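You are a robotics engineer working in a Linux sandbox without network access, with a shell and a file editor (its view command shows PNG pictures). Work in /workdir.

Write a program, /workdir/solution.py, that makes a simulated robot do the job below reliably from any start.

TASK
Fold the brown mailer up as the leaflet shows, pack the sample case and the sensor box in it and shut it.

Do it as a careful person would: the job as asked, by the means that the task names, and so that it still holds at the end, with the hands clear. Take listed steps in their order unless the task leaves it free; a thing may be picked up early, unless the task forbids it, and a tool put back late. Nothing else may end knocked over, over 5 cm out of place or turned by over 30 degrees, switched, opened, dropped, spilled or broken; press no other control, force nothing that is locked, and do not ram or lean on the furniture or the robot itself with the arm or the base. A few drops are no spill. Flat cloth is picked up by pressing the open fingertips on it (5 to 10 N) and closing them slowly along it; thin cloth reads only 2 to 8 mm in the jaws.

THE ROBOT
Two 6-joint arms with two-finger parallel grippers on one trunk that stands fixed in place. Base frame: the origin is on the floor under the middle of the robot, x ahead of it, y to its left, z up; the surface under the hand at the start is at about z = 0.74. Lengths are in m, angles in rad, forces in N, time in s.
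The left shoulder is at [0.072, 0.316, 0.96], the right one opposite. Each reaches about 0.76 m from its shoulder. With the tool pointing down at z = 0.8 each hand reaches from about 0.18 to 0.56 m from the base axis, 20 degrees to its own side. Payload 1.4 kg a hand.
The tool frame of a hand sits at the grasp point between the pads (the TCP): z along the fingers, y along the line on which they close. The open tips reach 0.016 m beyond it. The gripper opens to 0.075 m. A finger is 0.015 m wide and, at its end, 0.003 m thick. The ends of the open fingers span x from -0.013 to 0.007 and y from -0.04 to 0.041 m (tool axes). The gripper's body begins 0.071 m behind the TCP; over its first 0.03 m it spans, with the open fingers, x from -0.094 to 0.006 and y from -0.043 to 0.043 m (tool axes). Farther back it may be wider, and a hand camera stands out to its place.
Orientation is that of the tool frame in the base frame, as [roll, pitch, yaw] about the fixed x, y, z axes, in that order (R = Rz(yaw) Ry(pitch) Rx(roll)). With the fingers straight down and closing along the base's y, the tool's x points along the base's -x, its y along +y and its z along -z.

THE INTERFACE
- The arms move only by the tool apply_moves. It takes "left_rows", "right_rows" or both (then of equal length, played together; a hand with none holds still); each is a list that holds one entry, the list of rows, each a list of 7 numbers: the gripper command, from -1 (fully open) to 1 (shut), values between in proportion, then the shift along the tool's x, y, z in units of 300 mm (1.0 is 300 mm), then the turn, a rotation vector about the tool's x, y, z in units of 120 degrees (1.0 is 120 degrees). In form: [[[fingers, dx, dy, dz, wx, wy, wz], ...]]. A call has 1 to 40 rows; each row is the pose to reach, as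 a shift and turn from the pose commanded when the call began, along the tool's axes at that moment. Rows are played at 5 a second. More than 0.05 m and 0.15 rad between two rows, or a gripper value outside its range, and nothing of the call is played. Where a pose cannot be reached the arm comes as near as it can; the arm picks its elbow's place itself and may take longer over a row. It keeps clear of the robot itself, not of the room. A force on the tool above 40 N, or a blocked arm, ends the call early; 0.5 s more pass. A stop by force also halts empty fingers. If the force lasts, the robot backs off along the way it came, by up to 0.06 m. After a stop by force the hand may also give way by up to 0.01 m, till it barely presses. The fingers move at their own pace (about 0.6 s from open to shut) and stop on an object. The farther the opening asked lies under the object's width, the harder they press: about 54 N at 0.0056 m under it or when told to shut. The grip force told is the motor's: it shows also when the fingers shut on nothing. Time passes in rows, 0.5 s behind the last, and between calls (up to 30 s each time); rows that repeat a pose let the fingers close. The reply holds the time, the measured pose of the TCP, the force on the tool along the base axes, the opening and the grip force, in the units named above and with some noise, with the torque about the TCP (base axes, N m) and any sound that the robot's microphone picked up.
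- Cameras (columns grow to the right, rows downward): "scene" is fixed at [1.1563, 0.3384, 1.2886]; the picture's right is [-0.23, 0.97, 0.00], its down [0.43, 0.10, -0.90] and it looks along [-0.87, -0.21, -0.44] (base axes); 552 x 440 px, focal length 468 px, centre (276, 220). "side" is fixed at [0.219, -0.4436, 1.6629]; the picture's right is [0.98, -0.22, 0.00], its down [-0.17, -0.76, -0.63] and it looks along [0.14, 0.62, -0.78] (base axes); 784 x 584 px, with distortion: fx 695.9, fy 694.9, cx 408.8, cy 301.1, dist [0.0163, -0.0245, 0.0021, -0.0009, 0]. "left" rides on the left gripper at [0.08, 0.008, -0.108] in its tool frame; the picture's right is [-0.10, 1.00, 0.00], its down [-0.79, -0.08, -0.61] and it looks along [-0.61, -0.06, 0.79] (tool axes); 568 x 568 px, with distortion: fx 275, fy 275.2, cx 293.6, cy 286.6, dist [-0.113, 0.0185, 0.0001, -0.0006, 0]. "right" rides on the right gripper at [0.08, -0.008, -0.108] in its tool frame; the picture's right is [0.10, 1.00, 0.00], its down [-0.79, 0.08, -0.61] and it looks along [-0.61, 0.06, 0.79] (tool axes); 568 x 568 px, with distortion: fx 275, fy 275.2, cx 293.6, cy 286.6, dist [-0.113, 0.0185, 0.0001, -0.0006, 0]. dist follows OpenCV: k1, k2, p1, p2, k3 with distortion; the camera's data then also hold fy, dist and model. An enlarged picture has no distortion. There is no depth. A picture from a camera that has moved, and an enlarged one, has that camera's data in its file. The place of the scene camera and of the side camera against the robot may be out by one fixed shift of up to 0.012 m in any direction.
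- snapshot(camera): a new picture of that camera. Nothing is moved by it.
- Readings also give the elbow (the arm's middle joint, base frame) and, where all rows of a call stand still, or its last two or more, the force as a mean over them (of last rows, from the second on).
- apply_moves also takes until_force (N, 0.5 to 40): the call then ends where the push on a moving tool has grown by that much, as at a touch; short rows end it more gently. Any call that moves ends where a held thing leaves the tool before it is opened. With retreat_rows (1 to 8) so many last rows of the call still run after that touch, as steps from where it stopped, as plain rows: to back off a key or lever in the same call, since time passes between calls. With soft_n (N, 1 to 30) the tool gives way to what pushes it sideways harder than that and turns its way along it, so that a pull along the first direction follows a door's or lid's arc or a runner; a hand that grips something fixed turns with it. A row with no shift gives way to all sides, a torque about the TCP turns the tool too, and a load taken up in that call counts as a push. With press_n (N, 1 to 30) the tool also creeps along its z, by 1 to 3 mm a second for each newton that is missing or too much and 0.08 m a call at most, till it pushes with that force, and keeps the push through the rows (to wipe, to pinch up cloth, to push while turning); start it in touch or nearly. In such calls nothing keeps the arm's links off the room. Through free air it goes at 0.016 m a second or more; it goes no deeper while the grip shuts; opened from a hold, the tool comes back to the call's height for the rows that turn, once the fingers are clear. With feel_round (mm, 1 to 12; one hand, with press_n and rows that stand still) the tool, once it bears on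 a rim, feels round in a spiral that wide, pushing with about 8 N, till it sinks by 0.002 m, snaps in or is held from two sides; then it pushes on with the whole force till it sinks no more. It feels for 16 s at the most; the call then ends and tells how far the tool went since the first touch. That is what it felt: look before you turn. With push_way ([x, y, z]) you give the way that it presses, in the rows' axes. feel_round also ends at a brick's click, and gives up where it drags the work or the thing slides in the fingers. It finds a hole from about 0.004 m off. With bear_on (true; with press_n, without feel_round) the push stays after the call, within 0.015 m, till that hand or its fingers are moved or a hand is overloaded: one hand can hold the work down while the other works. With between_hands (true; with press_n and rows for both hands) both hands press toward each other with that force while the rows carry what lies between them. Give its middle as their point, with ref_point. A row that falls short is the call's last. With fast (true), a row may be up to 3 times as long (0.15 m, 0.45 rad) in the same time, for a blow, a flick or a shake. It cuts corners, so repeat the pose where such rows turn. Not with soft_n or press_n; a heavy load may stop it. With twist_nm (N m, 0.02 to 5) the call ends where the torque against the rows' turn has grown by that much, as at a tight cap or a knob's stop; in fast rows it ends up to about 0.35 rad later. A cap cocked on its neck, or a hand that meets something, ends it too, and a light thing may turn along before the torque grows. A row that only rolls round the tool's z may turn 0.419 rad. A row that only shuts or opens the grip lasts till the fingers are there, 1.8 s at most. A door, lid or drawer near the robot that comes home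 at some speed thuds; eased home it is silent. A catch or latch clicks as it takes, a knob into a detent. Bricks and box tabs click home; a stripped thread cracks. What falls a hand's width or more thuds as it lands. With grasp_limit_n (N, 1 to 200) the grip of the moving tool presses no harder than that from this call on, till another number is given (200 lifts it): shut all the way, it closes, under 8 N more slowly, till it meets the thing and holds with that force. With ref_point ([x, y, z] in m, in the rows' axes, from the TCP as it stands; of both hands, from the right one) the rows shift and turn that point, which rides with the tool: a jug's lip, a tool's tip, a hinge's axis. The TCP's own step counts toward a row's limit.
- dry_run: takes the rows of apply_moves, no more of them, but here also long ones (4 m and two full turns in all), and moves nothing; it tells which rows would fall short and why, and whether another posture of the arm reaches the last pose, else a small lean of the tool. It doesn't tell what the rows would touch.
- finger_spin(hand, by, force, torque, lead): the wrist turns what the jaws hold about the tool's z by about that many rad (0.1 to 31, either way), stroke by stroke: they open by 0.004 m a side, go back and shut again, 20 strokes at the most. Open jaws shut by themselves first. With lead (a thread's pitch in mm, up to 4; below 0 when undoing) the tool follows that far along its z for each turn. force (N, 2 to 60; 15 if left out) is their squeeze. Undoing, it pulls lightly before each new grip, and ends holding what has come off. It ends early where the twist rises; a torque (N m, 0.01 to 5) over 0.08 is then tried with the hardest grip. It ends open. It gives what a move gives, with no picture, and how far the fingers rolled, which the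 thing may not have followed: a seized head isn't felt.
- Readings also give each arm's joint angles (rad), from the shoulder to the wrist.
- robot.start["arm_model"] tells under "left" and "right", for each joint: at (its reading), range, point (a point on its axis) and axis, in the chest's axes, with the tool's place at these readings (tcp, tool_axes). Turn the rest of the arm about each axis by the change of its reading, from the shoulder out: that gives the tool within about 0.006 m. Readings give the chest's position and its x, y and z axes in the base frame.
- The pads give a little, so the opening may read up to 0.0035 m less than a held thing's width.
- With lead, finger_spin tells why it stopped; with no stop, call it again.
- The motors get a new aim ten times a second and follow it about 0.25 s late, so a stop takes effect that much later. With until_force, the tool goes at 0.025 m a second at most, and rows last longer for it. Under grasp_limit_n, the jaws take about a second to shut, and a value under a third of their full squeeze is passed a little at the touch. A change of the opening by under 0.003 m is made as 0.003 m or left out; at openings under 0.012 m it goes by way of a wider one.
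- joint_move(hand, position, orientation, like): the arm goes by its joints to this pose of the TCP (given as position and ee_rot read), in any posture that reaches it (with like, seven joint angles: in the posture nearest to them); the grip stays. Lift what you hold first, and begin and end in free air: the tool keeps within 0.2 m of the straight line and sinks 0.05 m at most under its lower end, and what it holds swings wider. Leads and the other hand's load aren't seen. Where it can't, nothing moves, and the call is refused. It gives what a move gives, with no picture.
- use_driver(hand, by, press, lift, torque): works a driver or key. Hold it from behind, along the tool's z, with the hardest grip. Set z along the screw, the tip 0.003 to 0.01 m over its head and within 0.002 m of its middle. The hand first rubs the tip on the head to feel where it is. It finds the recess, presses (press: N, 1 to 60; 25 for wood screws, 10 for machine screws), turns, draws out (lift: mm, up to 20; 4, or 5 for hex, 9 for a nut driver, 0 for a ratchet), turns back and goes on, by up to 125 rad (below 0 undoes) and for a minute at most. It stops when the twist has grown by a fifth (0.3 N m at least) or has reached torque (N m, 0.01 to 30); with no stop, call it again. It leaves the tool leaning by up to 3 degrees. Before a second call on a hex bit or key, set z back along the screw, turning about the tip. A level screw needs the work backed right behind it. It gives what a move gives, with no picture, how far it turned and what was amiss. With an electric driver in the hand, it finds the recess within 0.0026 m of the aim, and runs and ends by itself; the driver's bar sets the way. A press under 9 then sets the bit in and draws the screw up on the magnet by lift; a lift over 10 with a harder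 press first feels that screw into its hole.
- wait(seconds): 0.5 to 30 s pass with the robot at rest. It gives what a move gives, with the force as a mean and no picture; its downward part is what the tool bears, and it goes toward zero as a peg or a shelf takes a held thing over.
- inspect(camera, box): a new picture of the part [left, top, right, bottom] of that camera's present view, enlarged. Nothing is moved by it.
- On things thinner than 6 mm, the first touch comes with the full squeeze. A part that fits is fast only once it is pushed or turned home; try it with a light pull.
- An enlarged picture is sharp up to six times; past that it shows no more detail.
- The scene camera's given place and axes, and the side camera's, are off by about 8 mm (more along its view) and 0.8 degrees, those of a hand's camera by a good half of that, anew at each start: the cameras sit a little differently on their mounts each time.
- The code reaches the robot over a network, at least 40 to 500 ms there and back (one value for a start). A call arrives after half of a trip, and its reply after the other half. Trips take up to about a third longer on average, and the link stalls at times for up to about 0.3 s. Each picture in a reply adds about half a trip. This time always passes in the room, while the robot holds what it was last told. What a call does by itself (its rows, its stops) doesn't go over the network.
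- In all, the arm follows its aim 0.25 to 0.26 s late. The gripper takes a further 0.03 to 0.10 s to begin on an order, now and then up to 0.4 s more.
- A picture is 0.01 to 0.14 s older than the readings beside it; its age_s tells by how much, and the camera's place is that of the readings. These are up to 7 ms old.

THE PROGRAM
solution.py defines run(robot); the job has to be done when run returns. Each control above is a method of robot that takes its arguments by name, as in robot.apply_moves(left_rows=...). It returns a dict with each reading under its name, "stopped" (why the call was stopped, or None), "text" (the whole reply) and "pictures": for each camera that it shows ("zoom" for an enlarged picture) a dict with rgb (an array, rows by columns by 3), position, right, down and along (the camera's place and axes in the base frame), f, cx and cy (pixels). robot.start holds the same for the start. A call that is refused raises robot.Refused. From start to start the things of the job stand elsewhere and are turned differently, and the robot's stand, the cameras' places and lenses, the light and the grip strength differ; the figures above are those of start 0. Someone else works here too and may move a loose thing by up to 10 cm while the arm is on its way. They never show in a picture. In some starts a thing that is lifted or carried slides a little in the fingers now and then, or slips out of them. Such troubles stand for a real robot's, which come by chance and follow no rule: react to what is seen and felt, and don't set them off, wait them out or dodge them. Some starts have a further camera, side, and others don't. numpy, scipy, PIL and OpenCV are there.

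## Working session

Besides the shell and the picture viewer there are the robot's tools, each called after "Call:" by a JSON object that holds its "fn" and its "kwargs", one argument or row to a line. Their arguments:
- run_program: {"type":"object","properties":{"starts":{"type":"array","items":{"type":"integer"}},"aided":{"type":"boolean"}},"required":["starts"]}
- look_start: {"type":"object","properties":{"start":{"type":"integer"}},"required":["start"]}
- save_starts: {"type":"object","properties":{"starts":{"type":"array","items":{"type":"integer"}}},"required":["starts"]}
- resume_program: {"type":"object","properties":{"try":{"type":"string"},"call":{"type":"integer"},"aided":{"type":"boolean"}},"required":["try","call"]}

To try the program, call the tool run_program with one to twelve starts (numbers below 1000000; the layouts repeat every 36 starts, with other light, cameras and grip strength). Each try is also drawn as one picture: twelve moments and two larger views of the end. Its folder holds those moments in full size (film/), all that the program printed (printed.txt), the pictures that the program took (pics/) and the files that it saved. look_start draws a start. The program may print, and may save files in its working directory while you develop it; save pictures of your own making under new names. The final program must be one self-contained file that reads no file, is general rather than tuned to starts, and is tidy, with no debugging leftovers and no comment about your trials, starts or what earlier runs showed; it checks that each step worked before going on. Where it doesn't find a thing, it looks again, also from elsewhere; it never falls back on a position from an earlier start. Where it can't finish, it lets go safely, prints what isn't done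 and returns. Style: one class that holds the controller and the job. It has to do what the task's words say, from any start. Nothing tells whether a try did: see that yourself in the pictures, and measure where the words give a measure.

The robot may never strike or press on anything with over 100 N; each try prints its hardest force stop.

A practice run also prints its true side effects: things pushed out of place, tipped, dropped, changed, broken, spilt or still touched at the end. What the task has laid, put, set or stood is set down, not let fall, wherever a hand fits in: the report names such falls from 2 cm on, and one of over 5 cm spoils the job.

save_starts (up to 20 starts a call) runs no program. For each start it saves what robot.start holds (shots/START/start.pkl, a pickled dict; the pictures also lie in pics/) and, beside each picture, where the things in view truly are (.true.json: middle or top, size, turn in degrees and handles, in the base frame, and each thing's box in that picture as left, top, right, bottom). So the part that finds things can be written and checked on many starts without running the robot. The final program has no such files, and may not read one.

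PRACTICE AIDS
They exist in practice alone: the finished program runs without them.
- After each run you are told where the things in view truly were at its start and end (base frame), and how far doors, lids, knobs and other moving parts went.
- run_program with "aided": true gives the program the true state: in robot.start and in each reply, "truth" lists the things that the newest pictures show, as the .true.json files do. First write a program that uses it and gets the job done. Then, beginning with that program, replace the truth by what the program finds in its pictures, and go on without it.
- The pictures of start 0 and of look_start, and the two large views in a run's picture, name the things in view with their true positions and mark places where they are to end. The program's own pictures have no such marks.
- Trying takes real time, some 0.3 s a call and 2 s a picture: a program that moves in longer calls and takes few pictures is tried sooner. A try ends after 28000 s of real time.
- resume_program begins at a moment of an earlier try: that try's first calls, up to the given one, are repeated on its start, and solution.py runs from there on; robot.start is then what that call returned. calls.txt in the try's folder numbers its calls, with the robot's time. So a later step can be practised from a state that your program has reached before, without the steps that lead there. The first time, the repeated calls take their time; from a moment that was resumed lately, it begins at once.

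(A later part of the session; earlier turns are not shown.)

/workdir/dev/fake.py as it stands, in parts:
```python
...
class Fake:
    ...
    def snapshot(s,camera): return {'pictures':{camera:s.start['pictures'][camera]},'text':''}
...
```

```bash
cd /workdir && python3 - <<'Q'
import cv2,numpy as np,glob
ns=['184_left','189_right','199_right','205_right','210_left','220_left','229_right','244_left','256_right','266_right','273_right','276_left','289_right','299_right','305_right','450_left','461_right','476_right','505_right','511_right']
ims=[]
for n in ns:
    im=cv2.resize(cv2.imread(f'runs/170_start269/pics/{n}.png'),(300,300)); cv2.putText(im,n,(4,20),0,0.6,(0,0,255),2); ims.append(im)
cv2.imwrite('tmp/a.png',np.vstack([np.hstack(ims[i:i+5]) for i in range(0,20,5)]))
Q
cat dev/harness.py; cat dev/exp.py | head -60; sed -n '/def work/,$p' src/g_shut.py
```

```text
# ================= development harness (not part of the final program)
import pickle,os,time,traceback,json
np.set_printoptions(precision=1,suppress=True,linewidth=200)
def hinge_name(n):
    n=n.replace('brown mailer ',''); s=1 if n.startswith('right') else -1
    for k,v in (('tuck flap','flap'),('wing',('wing',s)),('lid','lid'),('front ear',('front ear',s)),('back ear',('back ear',s)),('outer',('outer',s)),('top',('ridge',s)),('inner',('inner',s)),('front wall','front'),('back wall','back')):
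        if k in n: return v
def short(n): return n[:5] if isinstance(n,str) else 'rl'[n[1]<0]+''.join(w[0] for w in n[0].split())
def truth_scene(things,scene=None):
    sc=np.full(SCENE_SIZE,np.nan) if scene is None else scene.copy()
    for t in things:
        c=np.array(t.get('centre',[0,0,0]))*1e3
        if t['name']=='brown mailer': sc[:3]=c[0],c[1],t['yaw']
        elif t['name'] in ITEMS: sc[SLOT[t['name']]]=c[0],c[1],t['yaw'],t['foot_top_z'][0]*1e3-TABLE
        elif 'now' in t: sc[SLOT[hinge_name(t['name'])]]=t['now']
    return sc
class Spy:
    def __init__(s,robot,dev): s.robot=robot; s.dev=dev; s.start=robot.start; s.Refused=robot.Refused
    def __getattr__(s,name):
        def call(**k):
            d=s.dev; d.n+=1; r=getattr(s.robot,name)(**k)
            for l in r['text'].split('\n'):
                if l.startswith(('stopped','heard','left hand','right hand')): d.note('   >',l[:200])
            d.truth=r.get('truth',[])
            return r
        return call
class Dev(Packer):
    def __init__(s,robot):
        s.log=open('log.txt','a'); s.n=0; s.told={}; s.bias=None; s.tell=True
        s.robot=Spy(robot,s)
        if not FROM: Packer.__init__(s,s.robot)
    def note(s,*a): print(s.n,*[round(float(x),2) if isinstance(x,(float,np.floating)) else x for x in a],file=s.log,flush=True)
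    def save(s,name):
        d={k:v for k,v in s.__dict__.items() if k not in('robot','log','views','skip')}; d['reply']={k:v for k,v in s.reply.items() if k!='pictures'}
        pickle.dump(d,open(f'{name}.pkl','wb')); s.note('CHECKPOINT',name,'t',s.reply['clock'],'real %.0f'%(time.time()-T0),'cpu %.0f'%time.process_time())
    def shoot(s,h):
        p=Packer.shoot(s,h); p['dev']=d=dict(h=h,n=s.n,reply=dict({k:v for k,v in s.reply.items() if k!='pictures'},truth=s.truth),pic={k:v for k,v in p.items() if k not in('light','tint','card','clear','votes','rgb','white','red','blue','green','hand','stance')},jpg=cv2.imencode('.png',p['rgb'])[1],**{k:pickle.loads(pickle.dumps(getattr(s,k))) for k in('state','cov','sent','push','grey','motors','gap','heading','mount')})
        os.makedirs('looks',exist_ok=True); pickle.dump(d,open(f'looks/{s.n:04d}.pkl','wb')); return p
    def look(s,h,*g,picture=None,**k):
        picture=picture or s.shoot(h); c0=s.camera(picture); b0=s.box; d=picture['dev']; d.update(state=s.state.copy(),cov=s.cov.copy(),guesses=g,kw=k); s.shot=d['reply']
        seen=Packer.look(s,h,*g,picture=picture,**k); d.update(after=s.state.copy()); pickle.dump(d,open(f'looks/{d["n"]:04d}.pkl','wb'))
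        tr=truth_scene(s.shot.get('truth',[])); sc=s.scene; txt=[]
        tip=lambda c,b:carried(np.linalg.inv(b)@c@np.linalg.inv(s.mount[h]),TIP)
        txt.append(f'd{tip(s.camera(picture),s.box)-tip(c0,b0)} box{sc[:3]}')
        if np.isfinite(tr[0]):
            e=sc[:3]-tr[:3]; e[2]=wrapped(e[2]); txt.append(f'e{e}')
        for n in HINGES:
            i=SLOT[n]; bad=abs(sc[i]-tr[i])>3
            if bad or abs(sc[i]-s.told.get(n,0))>2.5: txt.append(f'{short(n)}={sc[i]:.0f}'+(f'!{tr[i]:.0f}' if bad else '')+(f'({seen[n]:.1f})' if seen[n] is not None else '(-)')); s.told[n]=sc[i]
        if abs(sc[-1])>1: txt.append('TILT%.0f'%sc[-1])
        for n in ITEMS:
            i=SLOT[n]
            if sc[i][0]>0 and seen[n] is not None and (np.linalg.norm(sc[i]-s.told.get(n,0))>1.5):
                e=(sc[i]-tr[i])[:3]; e[2]=wrapped(e[2],180); txt.append(f'{short(n)}{sc[i][:3]}({seen[n]:.1f})'+(f'e{e}' if np.isfinite(e[0]) else '')); s.told[n]=sc[i].copy()
        s.note('look',NAME[h][0],'%.2f'%seen['mailer'],*txt); return seen
    def play(s,rows,options):
        n=len(rows[min(rows)]); worst={}
        for k in range(n):
            A={h:balls(h,inverse(h,rows[h][k][0] if h in rows else s.sent[h]),rows[h][k][1] if h in rows else s.gap[h]) for h in SIDES}
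            worst['arms']=min(worst.get('arms',99),from_arm(A[1],A[-1])+4)
            for h in rows: worst['body']=min(worst.get('body',99),from_body(h,A[h])); worst['limit']=min(worst.get('limit',99),1000*leeway(inverse(h,rows[h][k][0]))+1)
        bad={k:round(v) for k,v in worst.items() if v<10}
        if bad: s.note('TIGHT',[NAME[h] for h in rows],bad)
        stack=[f.name for f in traceback.extract_stack()]
        due=False
        for stage in set(stack)&set(INJECT or ()):
            INJECT[stage]-=1; due=INJECT[stage]==0
        if due:
            s.note('INJECTED',[f for f in stack[stack.index('work'):] if f not in('f','attempt','go','move','play','work')] if 'work' in stack else stack[-6:])
            Packer.play(s,{h:way[:max(1,len(way)//2)] for h,way in rows.items()},options)
            Packer.play(s,{h:[(s.read_pose(h),s.gap[h])]*2 for h in SIDES},{})
            s.adrift=set(); raise RuntimeError('injected')
        try: Packer.play(s,rows,options)
        except RuntimeError:
            for h in rows: s.note('STOP of',n,NAME[h][0],'last',np.degrees(inverse(h,rows[h][-1][0])),'read',np.degrees(s.read_joints(h)),'off',between(s.read_pose(h),rows[h][-1][0])[:3])
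            raise
    def route(s,h,goal,gap):
        r=Packer.route(s,h,goal,gap)
        if r[1]>5: s.note('ROUTE lacks',NAME[h],r[1])
        return r
    def aim_anew(s,h): s.note('ANEW',NAME[h],s.lag(h)); Packer.aim_anew(s,h)
    def find_fingertips(s,h,p):
        k=Packer.find_fingertips(s,h,p); s.note('tips',k,s.state[FLAWS[h]][28:31]); return k
    def peek(s,h,tag=''):
        FROM and s.robot.snapshot(camera=NAME[h]); s.rep(h,tag)
    def rep(s,h,tag=''):
        e=s.box[:3,:3].T@(carried(s.tool(h),TIP)-carried(s.aim(h),TIP)); tr=truth_scene(s.truth)
        s.note(tag,NAME[h][0],'err',e,'gap %.1f'%s.read_gap(h),*([f'box{tr[:3]}'] if np.abs(tr[:3]-s.told.get('box',0)).max()>1.5 and not s.told.update(box=tr[:3]) else []),*[f'{short(n)}:{tr[SLOT[n]]:.0f}' for n in HINGES if abs(tr[SLOT[n]]-s.told.get(n,0))>3])
def _wrap(name):
    def f(s,*a,**k):
        if name in s.skip: return
        s.note('==',name,*a); r=getattr(Packer,name)(s,*a,**k); s.save(f'{name}{s.n}'); return r
    setattr(Dev,name,f)
for _n in 'survey clear_away crease crease_blank stand_walls latch fold_tray pack crease_flap fold_wings lower_lid tuck'.split(): _wrap(_n)
def _mishap(s,e): s.note('MISHAP',e,[f.name for f in traceback.extract_tb(e.__traceback__)][1:]); s.save(f'mishap{s.n}')
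Dev.mishap=_mishap; Dev.skip=(); Dev.faults=0; RNG=np.random.default_rng(); INJECT=None
def upgraded(d):
    if 'joints' in d: d['motors']=d.pop('joints')
    if len(d['state'])<SCENE.stop: d['state']=np.r_[d['state'],0]; d['cov']=np.pad(d['cov'],(0,1)); d['cov'][-1,-1]=1e-4
    return d
def _rest(s,k): s.skip='survey clear_away crease_blank fold_tray pack'.split()[:k]; s.work()
Dev.go_on=_rest
T0=time.time()
def run(robot):
    cv2.setNumThreads(1)
    b=Dev(robot)
    if FROM: b.trim={s:np.zeros(3) for s in SIDES}; b.locked=set(); b.lid_down=False; b.load=None; b.caution=4; b.__dict__.update(upgraded(pickle.load(open('/workdir/runs/'+FROM+'.pkl','rb'))))
    try:
        for st in STAGES:
            b.note('==',st); eval('b.'+st); b.save(''.join(c for c in st if c.isalnum() or c in '-_')[:40])
    except Exception:
        b.note(traceback.format_exc()[-900:]); print(traceback.format_exc()[-300:])
def _fresh(s):
    s.reply=s.robot.start
    s.sent={h:s.read_pose(h) for h in SIDES}; s.motors={h:s.read_joints(h) for h in SIDES}; s.gap={h:s.read_gap(h) for h in SIDES}
    s.push=dict.fromkeys(SIDES,NO_PUSH); s.trim={h:np.zeros(3) for h in SIDES}; s.adrift=set(SIDES); s.locked=set()
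Dev.fresh=_fresh
    def work(self):
        steps = [('find the things', self.survey, 1), ('clear the things out of the way', self.clear_away, 4),
                 ('crease the blank', self.crease_blank, 6), ('fold the mailer up', self.fold_tray, 6),
                 ('pack the things', self.pack, 5), ('shut the lid', self.shut, 4)]
        try:
            while steps:
                self.attempt(*steps[0])
                del steps[0]
            print('The mailer is folded, packed and shut.')
        except (RuntimeError, self.robot.Refused) as mishap:
            print(f'Stopped: {mishap}. Still to do:', ', '.join(what for what, *_ in steps) + '.')
            with contextlib.suppress(RuntimeError, self.robot.Refused):
                self.let_go()
```

View /workdir/tmp/a.png

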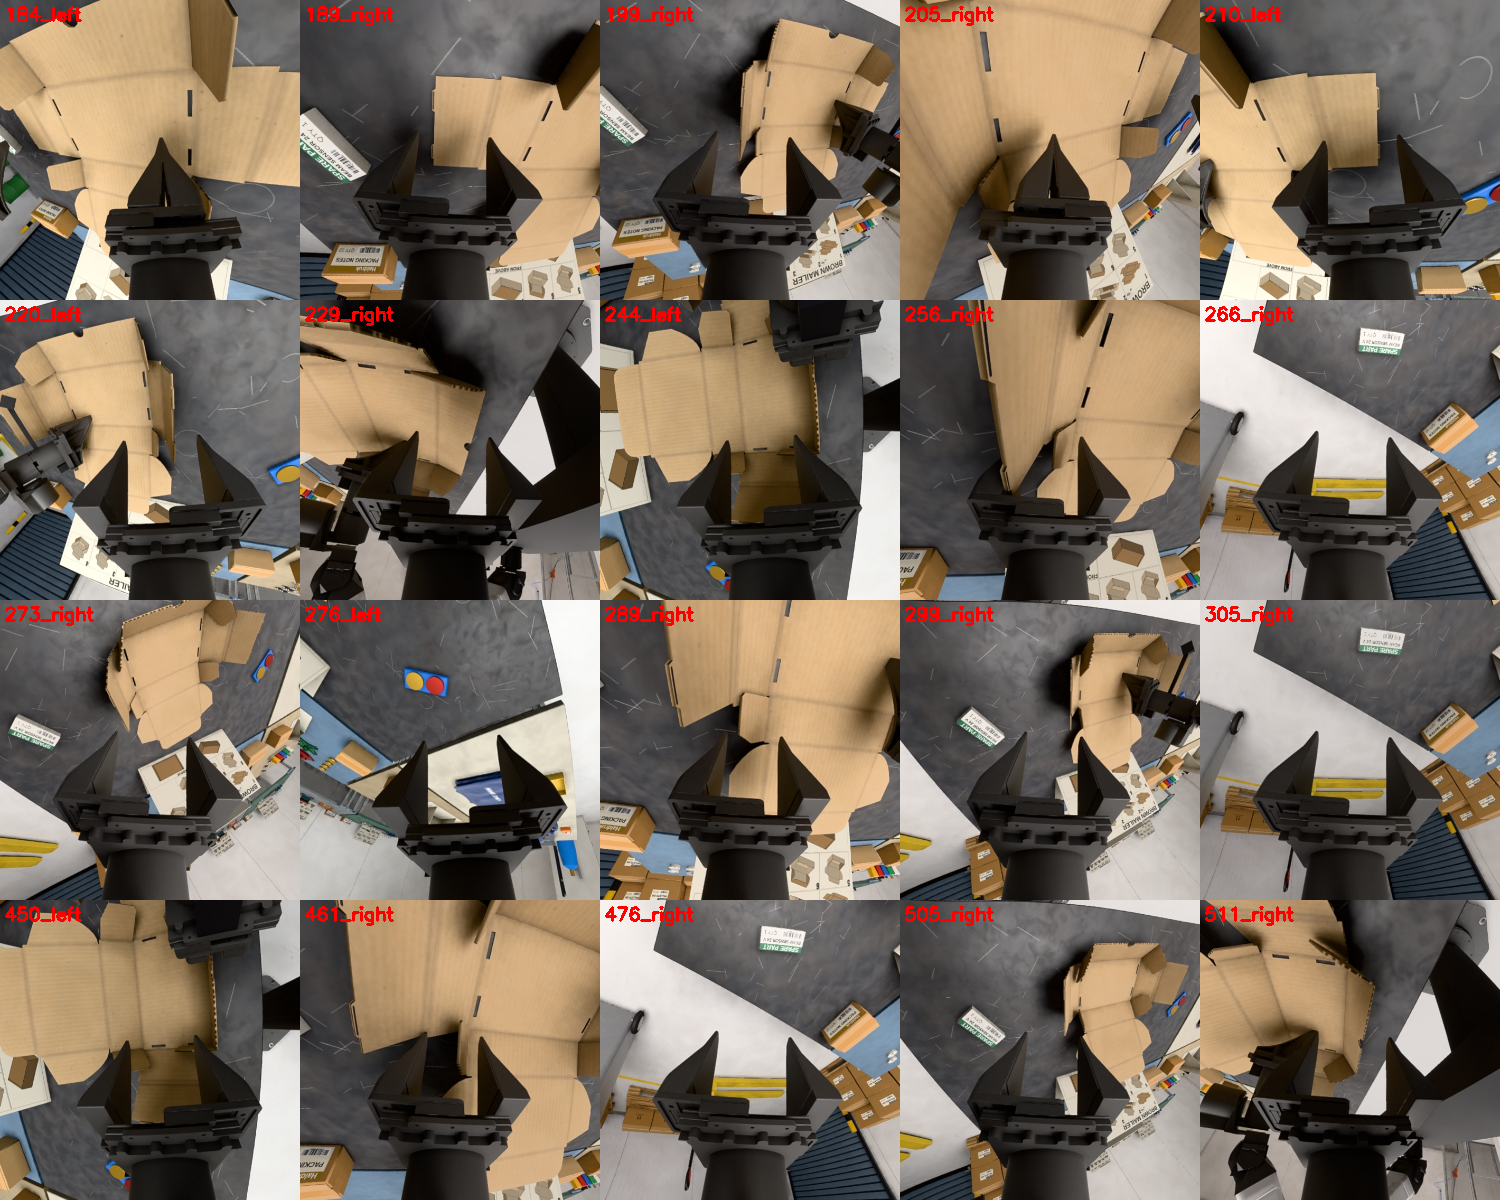

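```bash
cd /workdir && cat src/c_ctl.py
```

```text
# ---------------------------------------------------------------- the robot at work

FLAWS = {RIGHT: slice(0, 34), LEFT: slice(34, 68)}
SCENE = slice(68, 68 + SCENE_SIZE)
TOWARD_ROBOT = -Y
NO_PUSH = np.zeros(3)
MOST_TORQUE, MOST_GIVE = 11.0, 138.0
NUDGED, SHOVED = np.array([4, 4, 1.5]), np.array([20, 20, 5])


class Packer:
    """Drives the two arms, tracks the mailer through the hand cameras and does the job."""

    def __init__(self, robot):
        self.robot, self.reply = robot, robot.start
        self.state = np.r_[FLAW_MEAN, FLAW_MEAN, np.zeros(SCENE_SIZE)]
        self.cov = np.diag(np.r_[FLAW_SPREAD, FLAW_SPREAD, np.full(SCENE_SIZE, 0.01)] ** 2)
        self.sent = {s: self.read_pose(s) for s in SIDES}
        self.mount = {s: np.linalg.inv(self.sent[s]) @ mounted(self.reply['pictures'][NAME[s]]) for s in SIDES}
        self.motors = {s: self.read_joints(s) for s in SIDES}
        self.gap = {s: self.read_gap(s) for s in SIDES}
        self.heading = {s: np.zeros(6) for s in SIDES}
        self.push = {s: NO_PUSH for s in SIDES}
        self.trim = {s: np.zeros(3) for s in SIDES}
        self.adrift, self.locked, self.grey, self.heard, self.lid_down = set(), set(), {}, '', False
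        self.load, self.caution = None, 4
        for item in ITEMS:
            self.forget(item)
        for s in SIDES:
            # Whatever its flaws, an arm reads true to a few mm in the middle of its range.
            q = inverse(s, pose(lean(-X), (420, -275 * s, 150)))
            self.learn(s, lambda flaws: actual(s, flaws, q, np.zeros(6), NO_PUSH)[:3, 3],
                       (419, -274 * s, 150), (2, 2, 1.5))

    # ------------------------------------------------------------ readings and what is believed

    def read_pose(self, s):
        roll, pitch, yaw = self.reply[NAME[s] + '_ee_rot']
        return pose(spin(yaw * Z) @ spin(pitch * Y) @ spin(roll * X),
                    1000 * np.array(self.reply[NAME[s] + '_position']) - TABLE * Z)

    def read_joints(self, s):
        return np.delete(self.reply[NAME[s] + '_joint angles'], 2)

    def read_gap(self, s):
        return np.clip(1000 * self.reply[NAME[s] + '_finger_gap'], 0, OPEN)

    def stance(self, s):
        """An arm's joint readings, the way that they last went, and the hand's push."""
        q = self.read_joints(s)
        return q, np.tanh((inverse(s, self.sent[s]) - q) / 0.004), self.push[s]

    def tool(self, s):
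        """Where the tool is."""
        return actual(s, self.state[FLAWS[s]], *self.stance(s))

    def aim(self, s):
        """Where the tool is meant to be."""
        return pose(p=-self.trim[s]) @ actual(s, self.state[FLAWS[s]], self.motors[s], self.heading[s], self.push[s])

    def joints(self, s):
        """The joint angles that the arm is truly meant to have."""
        return inverse(s, self.aim(s))

    def fingertip(self, s):
        """Where the point between the fingertips is, in the mailer's frame."""
        return carried(np.linalg.inv(self.box) @ self.tool(s), TIP)

    def lag(self, s):
        """How far the fingertips are from where they are meant to be, in the mailer's axes."""
        return self.fingertip(s) - carried(np.linalg.inv(self.box) @ self.aim(s), TIP)

    def camera(self, picture, flaws=None):
        """Where the camera was when it took a picture."""
        s = picture['hand']
        flaws = self.state[FLAWS[s]] if flaws is None else flaws
        return actual(s, flaws, *picture['stance']) @ stepped(self.mount[s], flaws[28:])

    @property
    def scene(self):
        return self.state[SCENE]

    @property
    def box(self):
        return planar(*self.scene[:3])

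    def value(self, name):
        return self.scene[SLOT[name]].copy()

    def believe(self, name, value, spread):
        """Start afresh on a hinge angle or a thing's place."""
        index = np.atleast_1d(np.arange(len(self.state))[SCENE][SLOT[name]])
        self.cov[index] = self.cov[:, index] = 0
        self.state[index], self.cov[index, index] = value, np.square(spread)

    def doubt(self, name, spread):
        index = np.arange(len(self.state))[SCENE][SLOT[name]]
        self.cov[index, index] += np.square(spread)

    def expect(self, angles, spread=7):
        for name, angle in angles.items():
            self.believe(name, angle, spread)

    def forget(self, item):
        self.believe(item, (-2000, 0, 0, -2000), 0.01)

    # ------------------------------------------------------------ moving

    def readings(self, s, T, heading=np.zeros(6), push=NO_PUSH):
        """The joint readings at which the tool truly has pose T."""
        asked = T
        for _ in range(2):
            q = inverse(s, asked)
            asked = forward(s, q)[0] @ np.linalg.inv(actual(s, self.state[FLAWS[s]], q, heading, push)) @ T
        return inverse(s, asked)

    def bearable(self, s, T, push):
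        """As much of a push as the motors may give at a tool pose, and the pose that they must aim at for it."""
        q = inverse(s, T)
        _, points, axes = forward(s, q)
        torque = torques(points, axes, T[:3, 3], push)
        give = np.linalg.norm(np.cross(axes, T[:3, 3] - points).T @ (torque / STIFFNESS))
        share = 1 / max(1, abs(torque).max() / MOST_TORQUE, give / MOST_GIVE)
        return share * push, forward(s, q + share * torque / STIFFNESS)[0]

    def spare(self, ways):
        """Least room that the hands have at their waypoints: to the joints' limits, the robot and each other.

        It is reckoned both for the arms as they truly stand and as the robot, which guards itself, reads them.
        """
        least = np.inf
        for posture, caution in ((inverse, 0), (self.readings, self.caution)):
            arms = {s: [] for s in SIDES}
            for s, way in ways.items():
                for T, gap in way:
                    q = posture(s, T)
                    arms[s].append(balls(s, q, gap))
                    least = min(least, 300 * leeway(q), from_body(s, arms[s][-1]) - caution)
                    if least < 0:
                        return least
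            least = min([least, *itertools.starmap(from_arm, itertools.product(*arms.values()))])
        return least

    def room(self, s, T, gap):
        """Least room between an arm at a tool pose and the rest of the robot, as it stands and as it reads."""
        rooms = []
        for q, other in ((inverse(s, T), self.joints(-s)), (self.readings(s, T), self.motors[-s])):
            arm = balls(s, q, gap)
            rooms += from_body(s, arm), from_arm(arm, balls(-s, other, self.gap[-s]))
        return min(rooms)

    def reachable(self, s, T, gap, slack=12):
        return self.spare({s: [(T, gap)]}) > slack and self.room(s, T, gap) > 14

    def choose(self, variants, ways, enough=24):
        """The first variant whose waypoints have room enough, else the roomiest, else None."""
        best, most = None, 6
        for variant in variants:
            spare = self.spare(ways(variant))
            if spare > most:
                best, most = variant, spare
            if most > enough:
                break
        self.note('choose',most) if most<15 and best is not None and self.tell else 0
        return best

    def clearance(self, s, way, panels):
        """Least room between an arm at some waypoints and some panels."""
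        poses, index = placed(self.scene), [BODIES.index(name) for name in panels]
        return min(from_things(balls(s, inverse(s, T), gap), poses)[index].min() for T, gap in way)

    def headroom(self, s, T, gap):
        """Least room between an arm at a tool pose and anything known."""
        arm = balls(s, inverse(s, T), gap)
        return min(self.room(s, T, gap), (arm[:, 2] - arm[:, 3]).min(), from_things(arm, placed(self.scene)).min())

    def move(self, ways, push=None, step=20, turn=5, hold=1, late=False, again=True, **options):
        """Lead the hands through their waypoints (tool pose, gap), `step` mm and `turn` degrees a row at most.

        The joints are soft, so each row is sent ahead of its pose by the joints' friction and by
        what makes the hand push with the force (N, in the mailer's axes) given for it. The push builds
        up at once, or else late on the way. A stop makes both hands go slack; if it came when they were
        there already, and not from a knock, they push again, more gently.
        """
        count, here = max(map(len, ways.values())), {s: self.aim(s) for s in ways}
        paths = {s: [] for s in ways}
        for k in range(count):
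            goals = {s: way[min(k, len(way) - 1)] for s, way in ways.items()}
            legs = {s: between(here[s], goals[s][0]) for s in ways}
            n = int(max(max(np.linalg.norm(d[:3]) / step, np.degrees(np.linalg.norm(d[3:])) / turn)
                        for d in legs.values())) + 1
            for s, (T, gap) in goals.items():
                paths[s] += [(stepped(here[s], legs[s] * j / n), gap) for j in range(1, n + 1)]
                here[s] = T
        rows = {s: [] for s in ways}
        for s, path in paths.items():
            before = self.push[s]
            after = self.box[:3, :3] @ push[s] if push and push.get(s) is not None else before
            after, _ = self.bearable(s, path[-1][0], after)
            for k, (T, gap) in enumerate(path + path[-1:] * hold):
                share = ((k + 1) / len(path)) ** 3 if late else (k + 1) / min(3, len(path) + hold)
                self.push[s] = before + (after - before) * min(1, share)
                T = forward(s, limited(inverse(s, pose(p=self.trim[s]) @ T)))[0]
                q = limited(self.readings(s, T, self.heading[s], self.push[s]))
                self.heading[s] = np.clip(self.heading[s] + (q - self.motors[s]) / 0.004, -1, 1)
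                self.motors[s] = q
                nominal, points, axes = forward(s, q)
                q = q + self.heading[s] * FRICTION + torques(points, axes, nominal[:3, 3], self.push[s]) / STIFFNESS
                rows[s].append((forward(s, limited(q, 0.008))[0], gap))
        try:
            self.play(rows, options)
        except RuntimeError as mishap:
            ends = {s: ways.get(s, [self.by(s)])[-1:] for s in SIDES}
            gentler = {s: 0.85 * self.push[s] @ self.box[:3, :3] for s in SIDES}
            harmless = 'blocked' in str(mishap) or any(np.linalg.norm(self.push[s]) > 20 for s in ways)
            there = all(np.linalg.norm(self.lag(s)) < 18 for s in SIDES) and 'gave way' not in str(mishap)
            self.note('STOPPED',harmless,there,*[self.lag(s) for s in SIDES])
            self.motors, self.push = {s: self.read_joints(s) for s in SIDES}, dict.fromkeys(SIDES, NO_PUSH)
            if not (again and harmless and there):
                raise
            self.move(ends, gentler, hold=4, again=False)

    def slack(self, s):
        """Whether a hand that was sent far beyond what it presses on has stopped pressing."""
        return (np.linalg.norm(self.push[s]) > 17 and np.linalg.norm(self.reply[NAME[s] + '_force']) < 10
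                and np.linalg.norm(between(self.sent[s], self.read_pose(s))[:3]) > 60)

    def play(self, rows, options):
        """Send poses as rows, split as the robot asks.

        A call ends where the fingers come off something, or where the hand that only holds the work down is
        overloaded. That makes both hands go slack; they then go on, the overloaded one more gently.
        """
        rows, still = {s: list(way) for s, way in rows.items()}, set(SIDES) - set(rows)
        while rows[min(rows)]:
            here, batch, done = dict(self.sent), {s: [] for s in rows}, []
            for k in range(len(rows[min(rows)])):
                legs = {s: between(here[s], way[k][0]) for s, way in rows.items()}
                n = int(max(max(np.linalg.norm(d[:3]) / 48, np.linalg.norm(d[3:]) / 0.145) for d in legs.values())) + 1
                if len(done) + n > 40:
                    break
                done += [k] * (n - 1) + [k + 1]
                for s, way in rows.items():
                    for j in range(1, n + 1):
                        d = between(self.sent[s], stepped(here[s], legs[s] * j / n))
                        batch[s].append(np.r_[1 - 2 * way[k][1] / OPEN, d[:3] / 300, d[3:] / np.radians(120)].tolist())
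                    here[s] = way[k][0]
            self.reply = self.robot.apply_moves(**{NAME[s] + '_rows': [batch[s]] for s in rows}, **options)
            text, stopped = self.reply['text'], self.reply['stopped']
            self.heard += ''.join(re.findall('heard:.*', text))
            self.caution = min(self.caution + 4 * ('would meet the robot' in text), 16)
            row = re.search(r'stopped in row (\d+)', text)
            played = max(1, done[min(int(row[1]), len(done)) - 1]) if stopped and row else done[-1]
            for s, way in rows.items():
                self.sent[s], self.gap[s] = here[s], way[played - 1][1]
                del way[:min(played, len(way) - 1) if stopped else played]
                if f'{NAME[s]} hand out of reach' in text:
                    self.adrift.add(s)
            options = {}
            if not stopped and any(map(self.slack, SIDES)):
                stopped = 'it gave way'
            if stopped:
                wanted, self.sent, self.adrift = self.sent, {s: self.read_pose(s) for s in SIDES}, set(SIDES)
                overloaded = [s for s in still if f'({NAME[s]} hand)' in stopped and np.linalg.norm(self.push[s]) > 16]
                if not overloaded and 'left the tool' not in text:
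                    raise RuntimeError('a hand met something: ' + stopped)
                for s in overloaded:
                    self.note('EASED',NAME[s])
                    self.push[s], rows[s] = 0.8 * self.push[s], []
                    wanted[s] = stepped(self.sent[s], 0.8 * between(self.sent[s], wanted[s]))
                rows = {s: rows.get(s) or [(wanted[s], self.gap[s])] * len(rows[-s]) for s in SIDES}

    def go(self, s, *way, push=None, **options):
        self.move({s: way}, {s: push}, **options)

    def at(self, point, R, gap, tip=TIP):
        """The waypoint that has the tool's point `tip` at a point of the mailer's frame, with the tool's axes R."""
        return self.box @ pose(R, np.asarray(point, float) - R @ tip), gap

    def pinching(self, panel, angles, point, way, camera, gap=0, back=0):
        """The waypoint with the fingertips either side of a point of a panel, the fingers along `way` in its plane."""
        T = folded(panel, angles)
        R = T[:3, :3] @ frame((*way, 0), (*camera, 0))
        return self.at(carried(T, (*point, CARD / 2)) - back * R[:, 2], R, gap)

    def shifted(self, waypoint, shift, back=0):
        """A waypoint shifted in the mailer's axes, and drawn back along the fingers."""
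        return pose(p=self.box[:3, :3] @ shift) @ waypoint[0] @ pose(p=-back * Z), waypoint[1]

    def by(self, s, shift=(0, 0, 0), gap=None, back=0):
        return self.shifted((self.aim(s), self.gap[s] if gap is None else gap), shift, back)

    def settle(self, s, axes=(1, 1, 1), most=8):
        """Make up for what friction has left of the way to the present waypoint."""
        for _ in range(3):
            lag, waypoint = self.lag(s) * axes, self.by(s)
            if np.linalg.norm(lag) > 1.3:
                self.trim[s] = np.clip(self.trim[s] - self.box[:3, :3] @ lag, -most, most)
                self.go(s, waypoint, hold=2)

    def press(self, s, push, hold=3):
        self.go(s, self.by(s), push=push, hold=hold)

    def grip(self, s, gap, hold=3, push=None, **options):
        self.go(s, self.by(s, gap=gap), push=push, hold=hold, **options)

    def route(self, s, goal, gap):
        """Waypoints along the roomiest short way to a pose, and the room that it lacks."""
        def room(T, early):
            return min(self.headroom(s, T, width) for width in {gap, self.gap[s] if early else gap})

        def lack(T, early):
            return min(18, *[least + np.linalg.norm(T[:3, 3] - p) / 6 for p, least in ends]) - room(T, early)

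        def moved(T, up, off=0):
            T = pose(p=up * Z + off * unit(T[:3, 3] - carried(self.box, (0, 100, 40)))) @ T
            return T if leeway(limited(inverse(s, T))) > 0 else rest

        start, rest, tried = self.aim(s), self.rest(s)[0], []
        ends = [(T[:3, 3], room(T, T is start) - 2) for T in (start, goal)]
        detours = [[moved(start, *shift), moved(goal, *shift)] for shift in ((60, 0), (10, 45), (130, 0))]
        for vias in ([], [moved(start, 50)], [moved(goal, 50)], *detours,
                     [rest], [moved(start, 70), rest, moved(goal, 70)]):
            stops = [limited(inverse(s, T), 0.03) for T in (start, *vias, goal)]
            path = [(forward(s, q)[0], gap) for a, b in zip(stops[:-1], stops[1:])
                    for q in np.linspace(a, b, int(abs((b - a) * [15, 15, 15, 11, 11, 9]).max()) + 2)[1:]]
            tried.append((path, max(0, *[lack(T, k < 4) for k, (T, _) in enumerate(path)])))
            if not tried[-1][1]:
                break
        self.note('VIA',NAME[s],[round(t[1]) for t in tried]) if len(tried)>5 else 0
        return min(tried, key=lambda entry: entry[1])

    def travel(self, s, waypoint, *then, step=45, **options):
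        """Go through free air to a waypoint, and straight on through any further ones."""
        self.trim[s] = np.zeros(3)
        self.go(s, *self.route(s, *waypoint)[0][:-1], waypoint, *then, push=NO_PUSH, step=step, turn=8, **options)
        if s in self.adrift or np.linalg.norm(self.lag(s)) > 12:
            self.aim_anew(s)

    def aim_anew(self, s):
        """After a stop or a pose that it could not reach, tell the robot outright where the hand belongs."""
        R, p = self.sent[s][:3, :3], self.sent[s][:3, 3]
        angles = np.arctan2(R[2, 1], R[2, 2]), -np.arcsin(R[2, 0]), np.arctan2(R[1, 0], R[0, 0])
        try:
            self.reply = self.robot.joint_move(hand=NAME[s], position=((p + TABLE * Z) / 1000).tolist(),
                                               orientation=list(map(float, angles)),
                                               like=list(map(float, self.reply[NAME[s] + '_joint angles'])))
            self.adrift.discard(s)
        except self.robot.Refused:
            self.sent[s] = self.read_pose(s)

    def approach(self, goals):
        """Take both hands through free air to their waypoints, one after the other."""
        def room(s):
            return self.room(s, *goals[s])

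        first = max(SIDES, key=room)
        if room(first) < 20:
            self.retire(-first)
        for s in (first, -first):
            self.travel(s, goals[s])

    def viewpoint(self, s, eye, target, roll=0, gap=OPEN):
        """The waypoint at which the hand's camera is at `eye` and has `target` in the free part of its picture."""
        sight = np.subtract(target, eye)
        R = frame(sight, about(Z, roll) @ ((SHOULDER[s] - eye) * [1, 1, 0])) @ about(Y, 12)
        return pose(R, eye - R @ self.mount[s][:3, 3]), gap

    def rest(self, s, gap=OPEN):
        return self.viewpoint(s, np.array([290, -330 * s, 330]), (390, -190 * s, 0), gap=gap)

    def retire(self, s):
        self.travel(s, self.rest(s, self.gap[s]))

    # ------------------------------------------------------------ looking

    def shoot(self, s):
        """A picture from a hand's camera, with the arms masked out."""
        picture = dict(self.robot.snapshot(camera=NAME[s])['pictures'][NAME[s]], hand=s, stance=self.stance(s))
        if s not in self.grey:
            light = picture['rgb'][::3, ::3].reshape(-1, 3) + 40.0
            self.grey[s] = np.median(np.log(light[:, :2] / light[:, 1:]), 0).astype('f4')
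        arms = [balls(t, inverse(t, self.tool(t)), self.read_gap(t)) for t in SIDES]
        develop(picture, self.camera(picture), np.vstack([*arms, BEAM_BALLS]), self.grey[s])
        colours(picture, self.camera(picture))
        return picture

    def views(self, pictures):
        return [(picture, self.camera(picture)) for picture in pictures]

    def sensitivity(self, s, measure):
        """How a measure, given as a function of one arm's flaws, changes with the whole state."""
        flaws, slope = self.state[FLAWS[s]], np.zeros((len(measure(self.state[FLAWS[s]])), len(self.state)))
        slope[:, FLAWS[s]] = np.transpose([(measure(flaws + d) - measure(flaws - d)) / (2 * d.sum())
                                           for d in np.diag(FLAW_SPREAD / 10)])
        return slope

    def learn(self, s, measure, seen, noise):
        """Take up a measure of one arm's flaws, unless it is too far from what was expected."""
        slope, surprise = self.sensitivity(s, measure), seen - measure(self.state[FLAWS[s]])
        spread = slope @ self.cov @ slope.T + np.diag(np.square(noise))
        if surprise @ np.linalg.solve(spread, surprise) > 25:
            return False
        gain = self.cov @ np.linalg.solve(spread, slope).T
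        self.state += gain @ surprise
        self.cov -= gain @ spread @ gain.T
        return True

    def uncertainty(self, picture):
        """How a picture's camera and the scene depend on the state, and their covariance."""
        camera = self.camera(picture)
        slope = self.sensitivity(picture['hand'], lambda flaws: between(camera, self.camera(picture, flaws)))
        slope = np.vstack([slope, np.eye(len(self.state))[SCENE]])
        wobble = np.r_[[0.8] * 3, [0.004] * 3, np.zeros(SCENE_SIZE)] * (1 + np.linalg.norm(picture['stance'][2]) / 8)
        return slope, slope @ self.cov @ slope.T + np.diag(wobble ** 2)

    def guessed(self, angles, scene=None):
        scene = (self.scene if scene is None else scene).copy()
        scene[[SLOT[name] for name in angles]] = list(angles.values())
        return scene

    @property
    def loose_folds(self):
        return [guesses for guesses in FOLDS if not self.locked & set(guesses[0])]

    def outlined(self, views, place):
        """Starting from a place, move and fold the mailer till its silhouette fits; gives the fit and the scene."""
        def merit(scene):
            return likeness(views, scene) - abs(scene - self.scene)[3:].sum() / 10

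        scene = np.r_[place, self.scene[3:]]
        for size in (8, 6, 4, 2):
            for guesses in self.loose_folds:
                scene = max(scene, *[self.guessed(guess, scene) for guess in guesses], key=merit)
            for step in np.eye(SCENE_SIZE)[:3] * [[size], [size], [size / 2]]:
                scene = max((scene + k * step for k in range(-3, 4)), key=merit)
        return merit(scene), scene

    def refold(self, pictures, places):
        """Find the mailer near one of some places by its silhouette, then each loose fold by its edges as well."""
        def fitted(guess):
            scene = self.guessed(guess)
            scores, changes, *_ = zip(*[fit(picture, camera, scene, doubt) for picture, camera, doubt in best])
            index = [0, 1, 2, *[SLOT[name] for name in guess]]
            scene[index] += np.mean(changes, 0)[6:][index]
            return sum(scores) + likeness(views, scene), scene

        views = self.views(pictures)
        self.state[SCENE] = max((self.outlined(views, place) for place in places), key=by_score)[1]
        self.expect({name: self.value(name) for name in HINGES if name not in self.locked}, 6)
        self.believe('mailer', self.value('mailer'), SHOVED / 2)
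        self.believe('tilt', self.value('tilt'), 2)
        best = [(picture, self.camera(picture), self.uncertainty(picture)[1])
                for picture in self.clearest(pictures, self.box)[:3]]
        for guesses in self.loose_folds:
            least = likeness(views, self.scene) - 15
            rivals = [guess for guess in guesses if likeness(views, self.guessed(guess)) > least]
            kept, scene = fitted({name: self.value(name) for name in guesses[0]})
            self.state[SCENE] = max([(kept + 3, scene), *map(fitted, rivals)], key=by_score)[1]
        if self.value('tilt') < 8:
            self.believe('tilt', 0, 0.01)

    def look(self, s, *guesses, picture=None):
        """Fit the scene to a new picture, starting from each guess at some angles, and take up what it tells.

        Gives for each body the share of its edges found, or None where too little of it was in view.
        """
        def fitted(guess, moved):
            scene, wider = self.guessed(guess), doubt.copy()
            wider[6:9, 6:9] += moved * np.diag(np.square(SHOVED))
            score, *result = fit(picture, camera, scene, wider)
            return score - moved * (4 + 0.1 * abs(score)), guess, moved, scene, wider, *result

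        def with_silhouette(result):
            score, _, _, scene, _, change, *_ = result
            return score + likeness([(picture, stepped(camera, change[:6]))], scene + change[6:]) / 4

        picture = picture or self.shoot(s)
        loose = [name for name in HINGES if (25 if name[0] in ('ridge', 'inner') else 10) < self.value(name) < 82]
        for name in loose:
            self.doubt(name, 4)
        camera, (slope, doubt) = self.camera(picture), self.uncertainty(picture)
        best = max((max(fitted(guess, False), fitted(guess, True), key=by_score) for guess in guesses or [{}]),
                   key=with_silhouette)
        for name in loose:
            part = np.array([name in lineage(body) for body in BODIES])
            if best[-2][part].sum() > 8 and best[-2][part] @ best[-1][part] < 0.45 * best[-2][part].sum():
                score, guess, moved, scene, *_ = best
                others = [fitted({**guess, name: scene[SLOT[name]] + turn}, moved) for turn in (-28, -14, 14, 28)]
                best = max([best, *[other for other in others if other[0] > score + 4
                                    and other[-2][part] @ other[-1][part] > 0.6 * max(other[-2][part].sum(), 8)]],
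                           key=by_score)
        _, _, moved, scene, doubt, change, left, shown, quality = best
        found = shown @ quality / max(shown.sum(), 1)
        if found > 0.44:
            self.doubt('mailer', moved * SHOVED)
            gain = self.cov @ np.linalg.solve(doubt, slope).T
            self.state[SCENE] = scene
            self.state += gain @ change
            self.cov -= gain @ (doubt - left) @ gain.T
            self.cov = (self.cov + self.cov.T) / 2
        seen = {name: share if amount > 6 and found > 0.44 else None
                for name, amount, share in zip(BODIES, shown, quality)}
        seen['mailer'] = shown[:len(PANELS)] @ quality[:len(PANELS)] / max(shown[:len(PANELS)].sum(), 25)
        return seen

    def find_fingertips(self, s, pictures):
        """Learn how the camera sits on the hand, if each open fingertip shows at the same spot in two pictures."""
        def expected(flaws):
            return pixels(pictures[0], stepped(self.mount[s], flaws[28:]), tips).ravel()

        tips, found = np.array([[6, finger * (self.read_gap(s) / 2 + 1.2), 15.7] for finger in SIDES]), []
        for uv in expected(self.state[FLAWS[s]]).reshape(2, 2):
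            sights = [seen for picture in pictures if (seen := apex(picture, uv)) is not None]
            found += [(a + b) / 2 for a, b in itertools.combinations(sights, 2) if np.linalg.norm(a - b) < 1.2][:1]
        return len(found) == 2 and self.learn(s, expected, np.ravel(found), [0.5] * 4)
```

```bash
cd /workdir && ls runs/170_start269/film; python3 - <<'Q'
import cv2,numpy as np,glob
ns=['157_right','167_right','170_right','180_right','199_right','229_right','244_left','256_right','273_right']
ims=[]
for n in ns:
    im=cv2.resize(cv2.imread(f'runs/170_start269/pics/{n}.png'),(480,480)); cv2.putText(im,n,(4,20),0,0.6,(0,0,255),2); ims.append(im)
cv2.imwrite('tmp/a.png',np.vstack([np.hstack(ims[i:i+3]) for i in range(0,9,3)]))
Q
sed -n '/def sight/,/def survey/p' src/d_job.py; sed -n '/def attempt/,/def work/p' src/g_shut.py; grep -n "wall_x\|flat_x\|tray_x" src/d_job.py; cat dev/exp.py | head -30; cat tmp/com.py | head -40
```

```text
00_0s.png
01_42s.png
02_85s.png
03_126s.png
04_194s.png
05_272s.png
06_341s.png
07_469s.png
08_668s.png
09_825s.png
10_973s.png
11_1131s.png
    def sight(self, s, *guesses, picture=None):
        """Look, and insist that the mailer is seen."""
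        seen = self.look(s, *guesses, picture=picture)
        if seen['mailer'] < 0.47:
            raise RuntimeError('the mailer is not where it was')
        return seen

    def find_mailer(self):
        """Look the table over, and find where the mailer has got to and how it is folded."""
        for aside, spread in ((0, (160, 160, 60)), (60, (250, 450, 180))):
            pictures, state, cov = self.overview(aside=aside), self.state.copy(), self.cov.copy()
            place, _ = self.search('mailer', pictures, self.value('mailer'), spread)
            self.refold(pictures, [self.value('mailer'), place])
            pictures = self.clearest(pictures, self.box)[:3]
            if np.mean([self.look(picture['hand'], picture=picture)['mailer'] for picture in pictures]) > 0.55:
                return
            self.state, self.cov = state, cov
        raise RuntimeError('cannot find the mailer')

    def clearest(self, pictures, box):
        """Pictures in the order of how much they show of the blank at a pose."""
        outline = carried(box, OUTLINE)
        return sorted(pictures, key=lambda picture: -shade(self.views([picture]), 'card', outline)[1].sum())

    def survey(self):
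247:        swept = np.vstack([carried(T, outline)[:, :2] for T in self.slide_plan((self.flat_x, 0, -90))]
294:    def flat_x(self):
306:    def wall_x(self):
308:        return max(390 + self.standoff, self.flat_x)
311:    def tray_x(self):
def _fresh(s):
    s.reply=s.robot.start
    s.sent={h:s.read_pose(h) for h in SIDES}; s.motors={h:s.read_joints(h) for h in SIDES}; s.gap={h:s.read_gap(h) for h in SIDES}
    s.push=dict.fromkeys(SIDES,NO_PUSH); s.trim={h:np.zeros(3) for h in SIDES}; s.adrift=set(SIDES); s.locked=set()
Dev.fresh=_fresh
exec(open('/workdir/src/a_base.py').read())
def com(ang):
    m=0;c=np.zeros(3)
    for n,(_,_,_,o) in PANELS.items():
        M=cv2.moments(np.array(o,'f4')); a=M['m00']; c+=a*carried(folded(n,ang),(M['m10']/a,M['m01']/a,1.5)); m+=a
    return c/m
for front,outer in ((0,0),(18,0),(18,48),(52,48),(52,15)):
    print(front,outer,[(b,round(com({'front':front,'back':b,**dict.fromkeys(EARS,66),('outer',1):outer,('outer',-1):outer})[1]-66.5,1)) for b in (0,20,25,30,36,40,45,50,55)])
```

View /workdir/tmp/a.png

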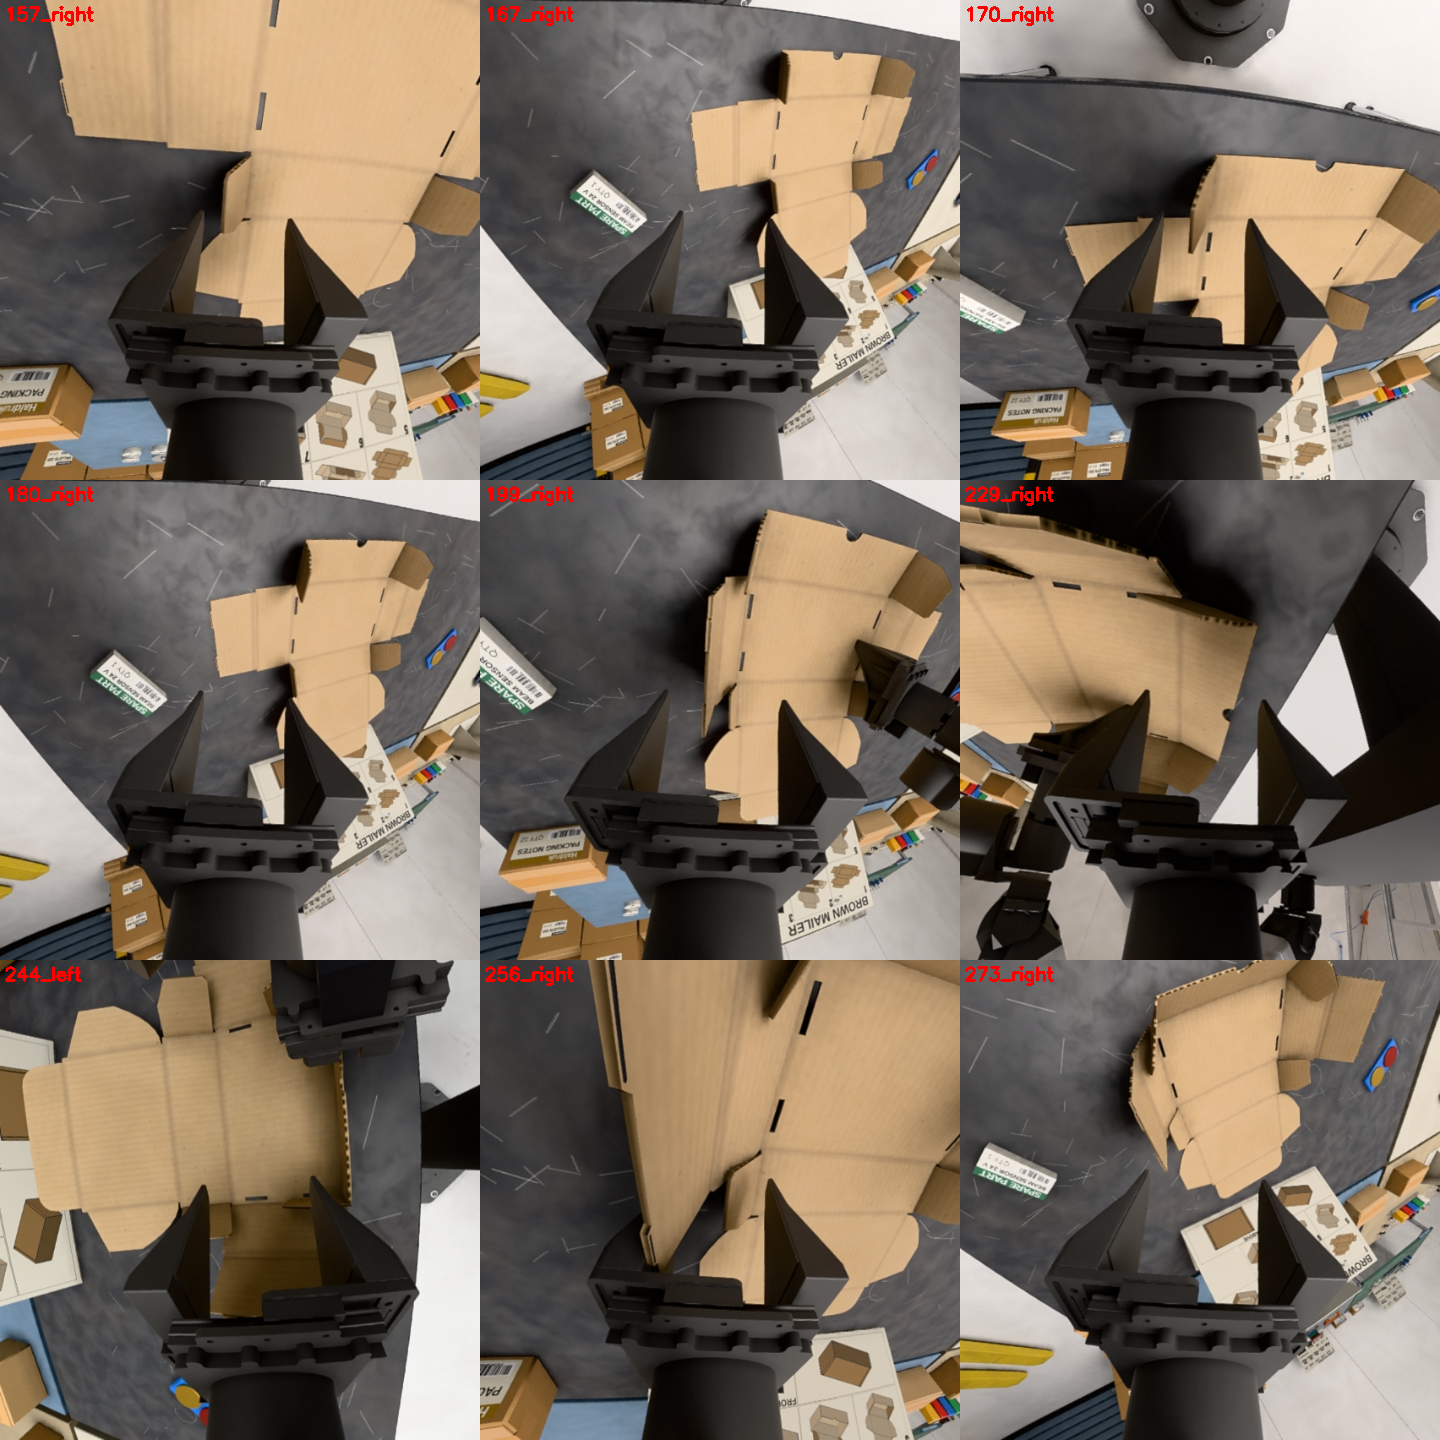

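```bash
cd /workdir && cat > solution.py <<'Q'
def run(robot):
    print(robot.start['text'][:900])
    for cam in ('scene','side','left','right'):
        try: r=robot.snapshot(camera=cam)
        except Exception as e: print(e); continue
        if cam=='left':
            print([(t['name'][13:],t.get('now') if 'now' in t else (t.get('centre'),t.get('yaw'))) for t in r.get('truth',[]) if 'mailer' in t['name']])
Q
```

```text
(no output)
```

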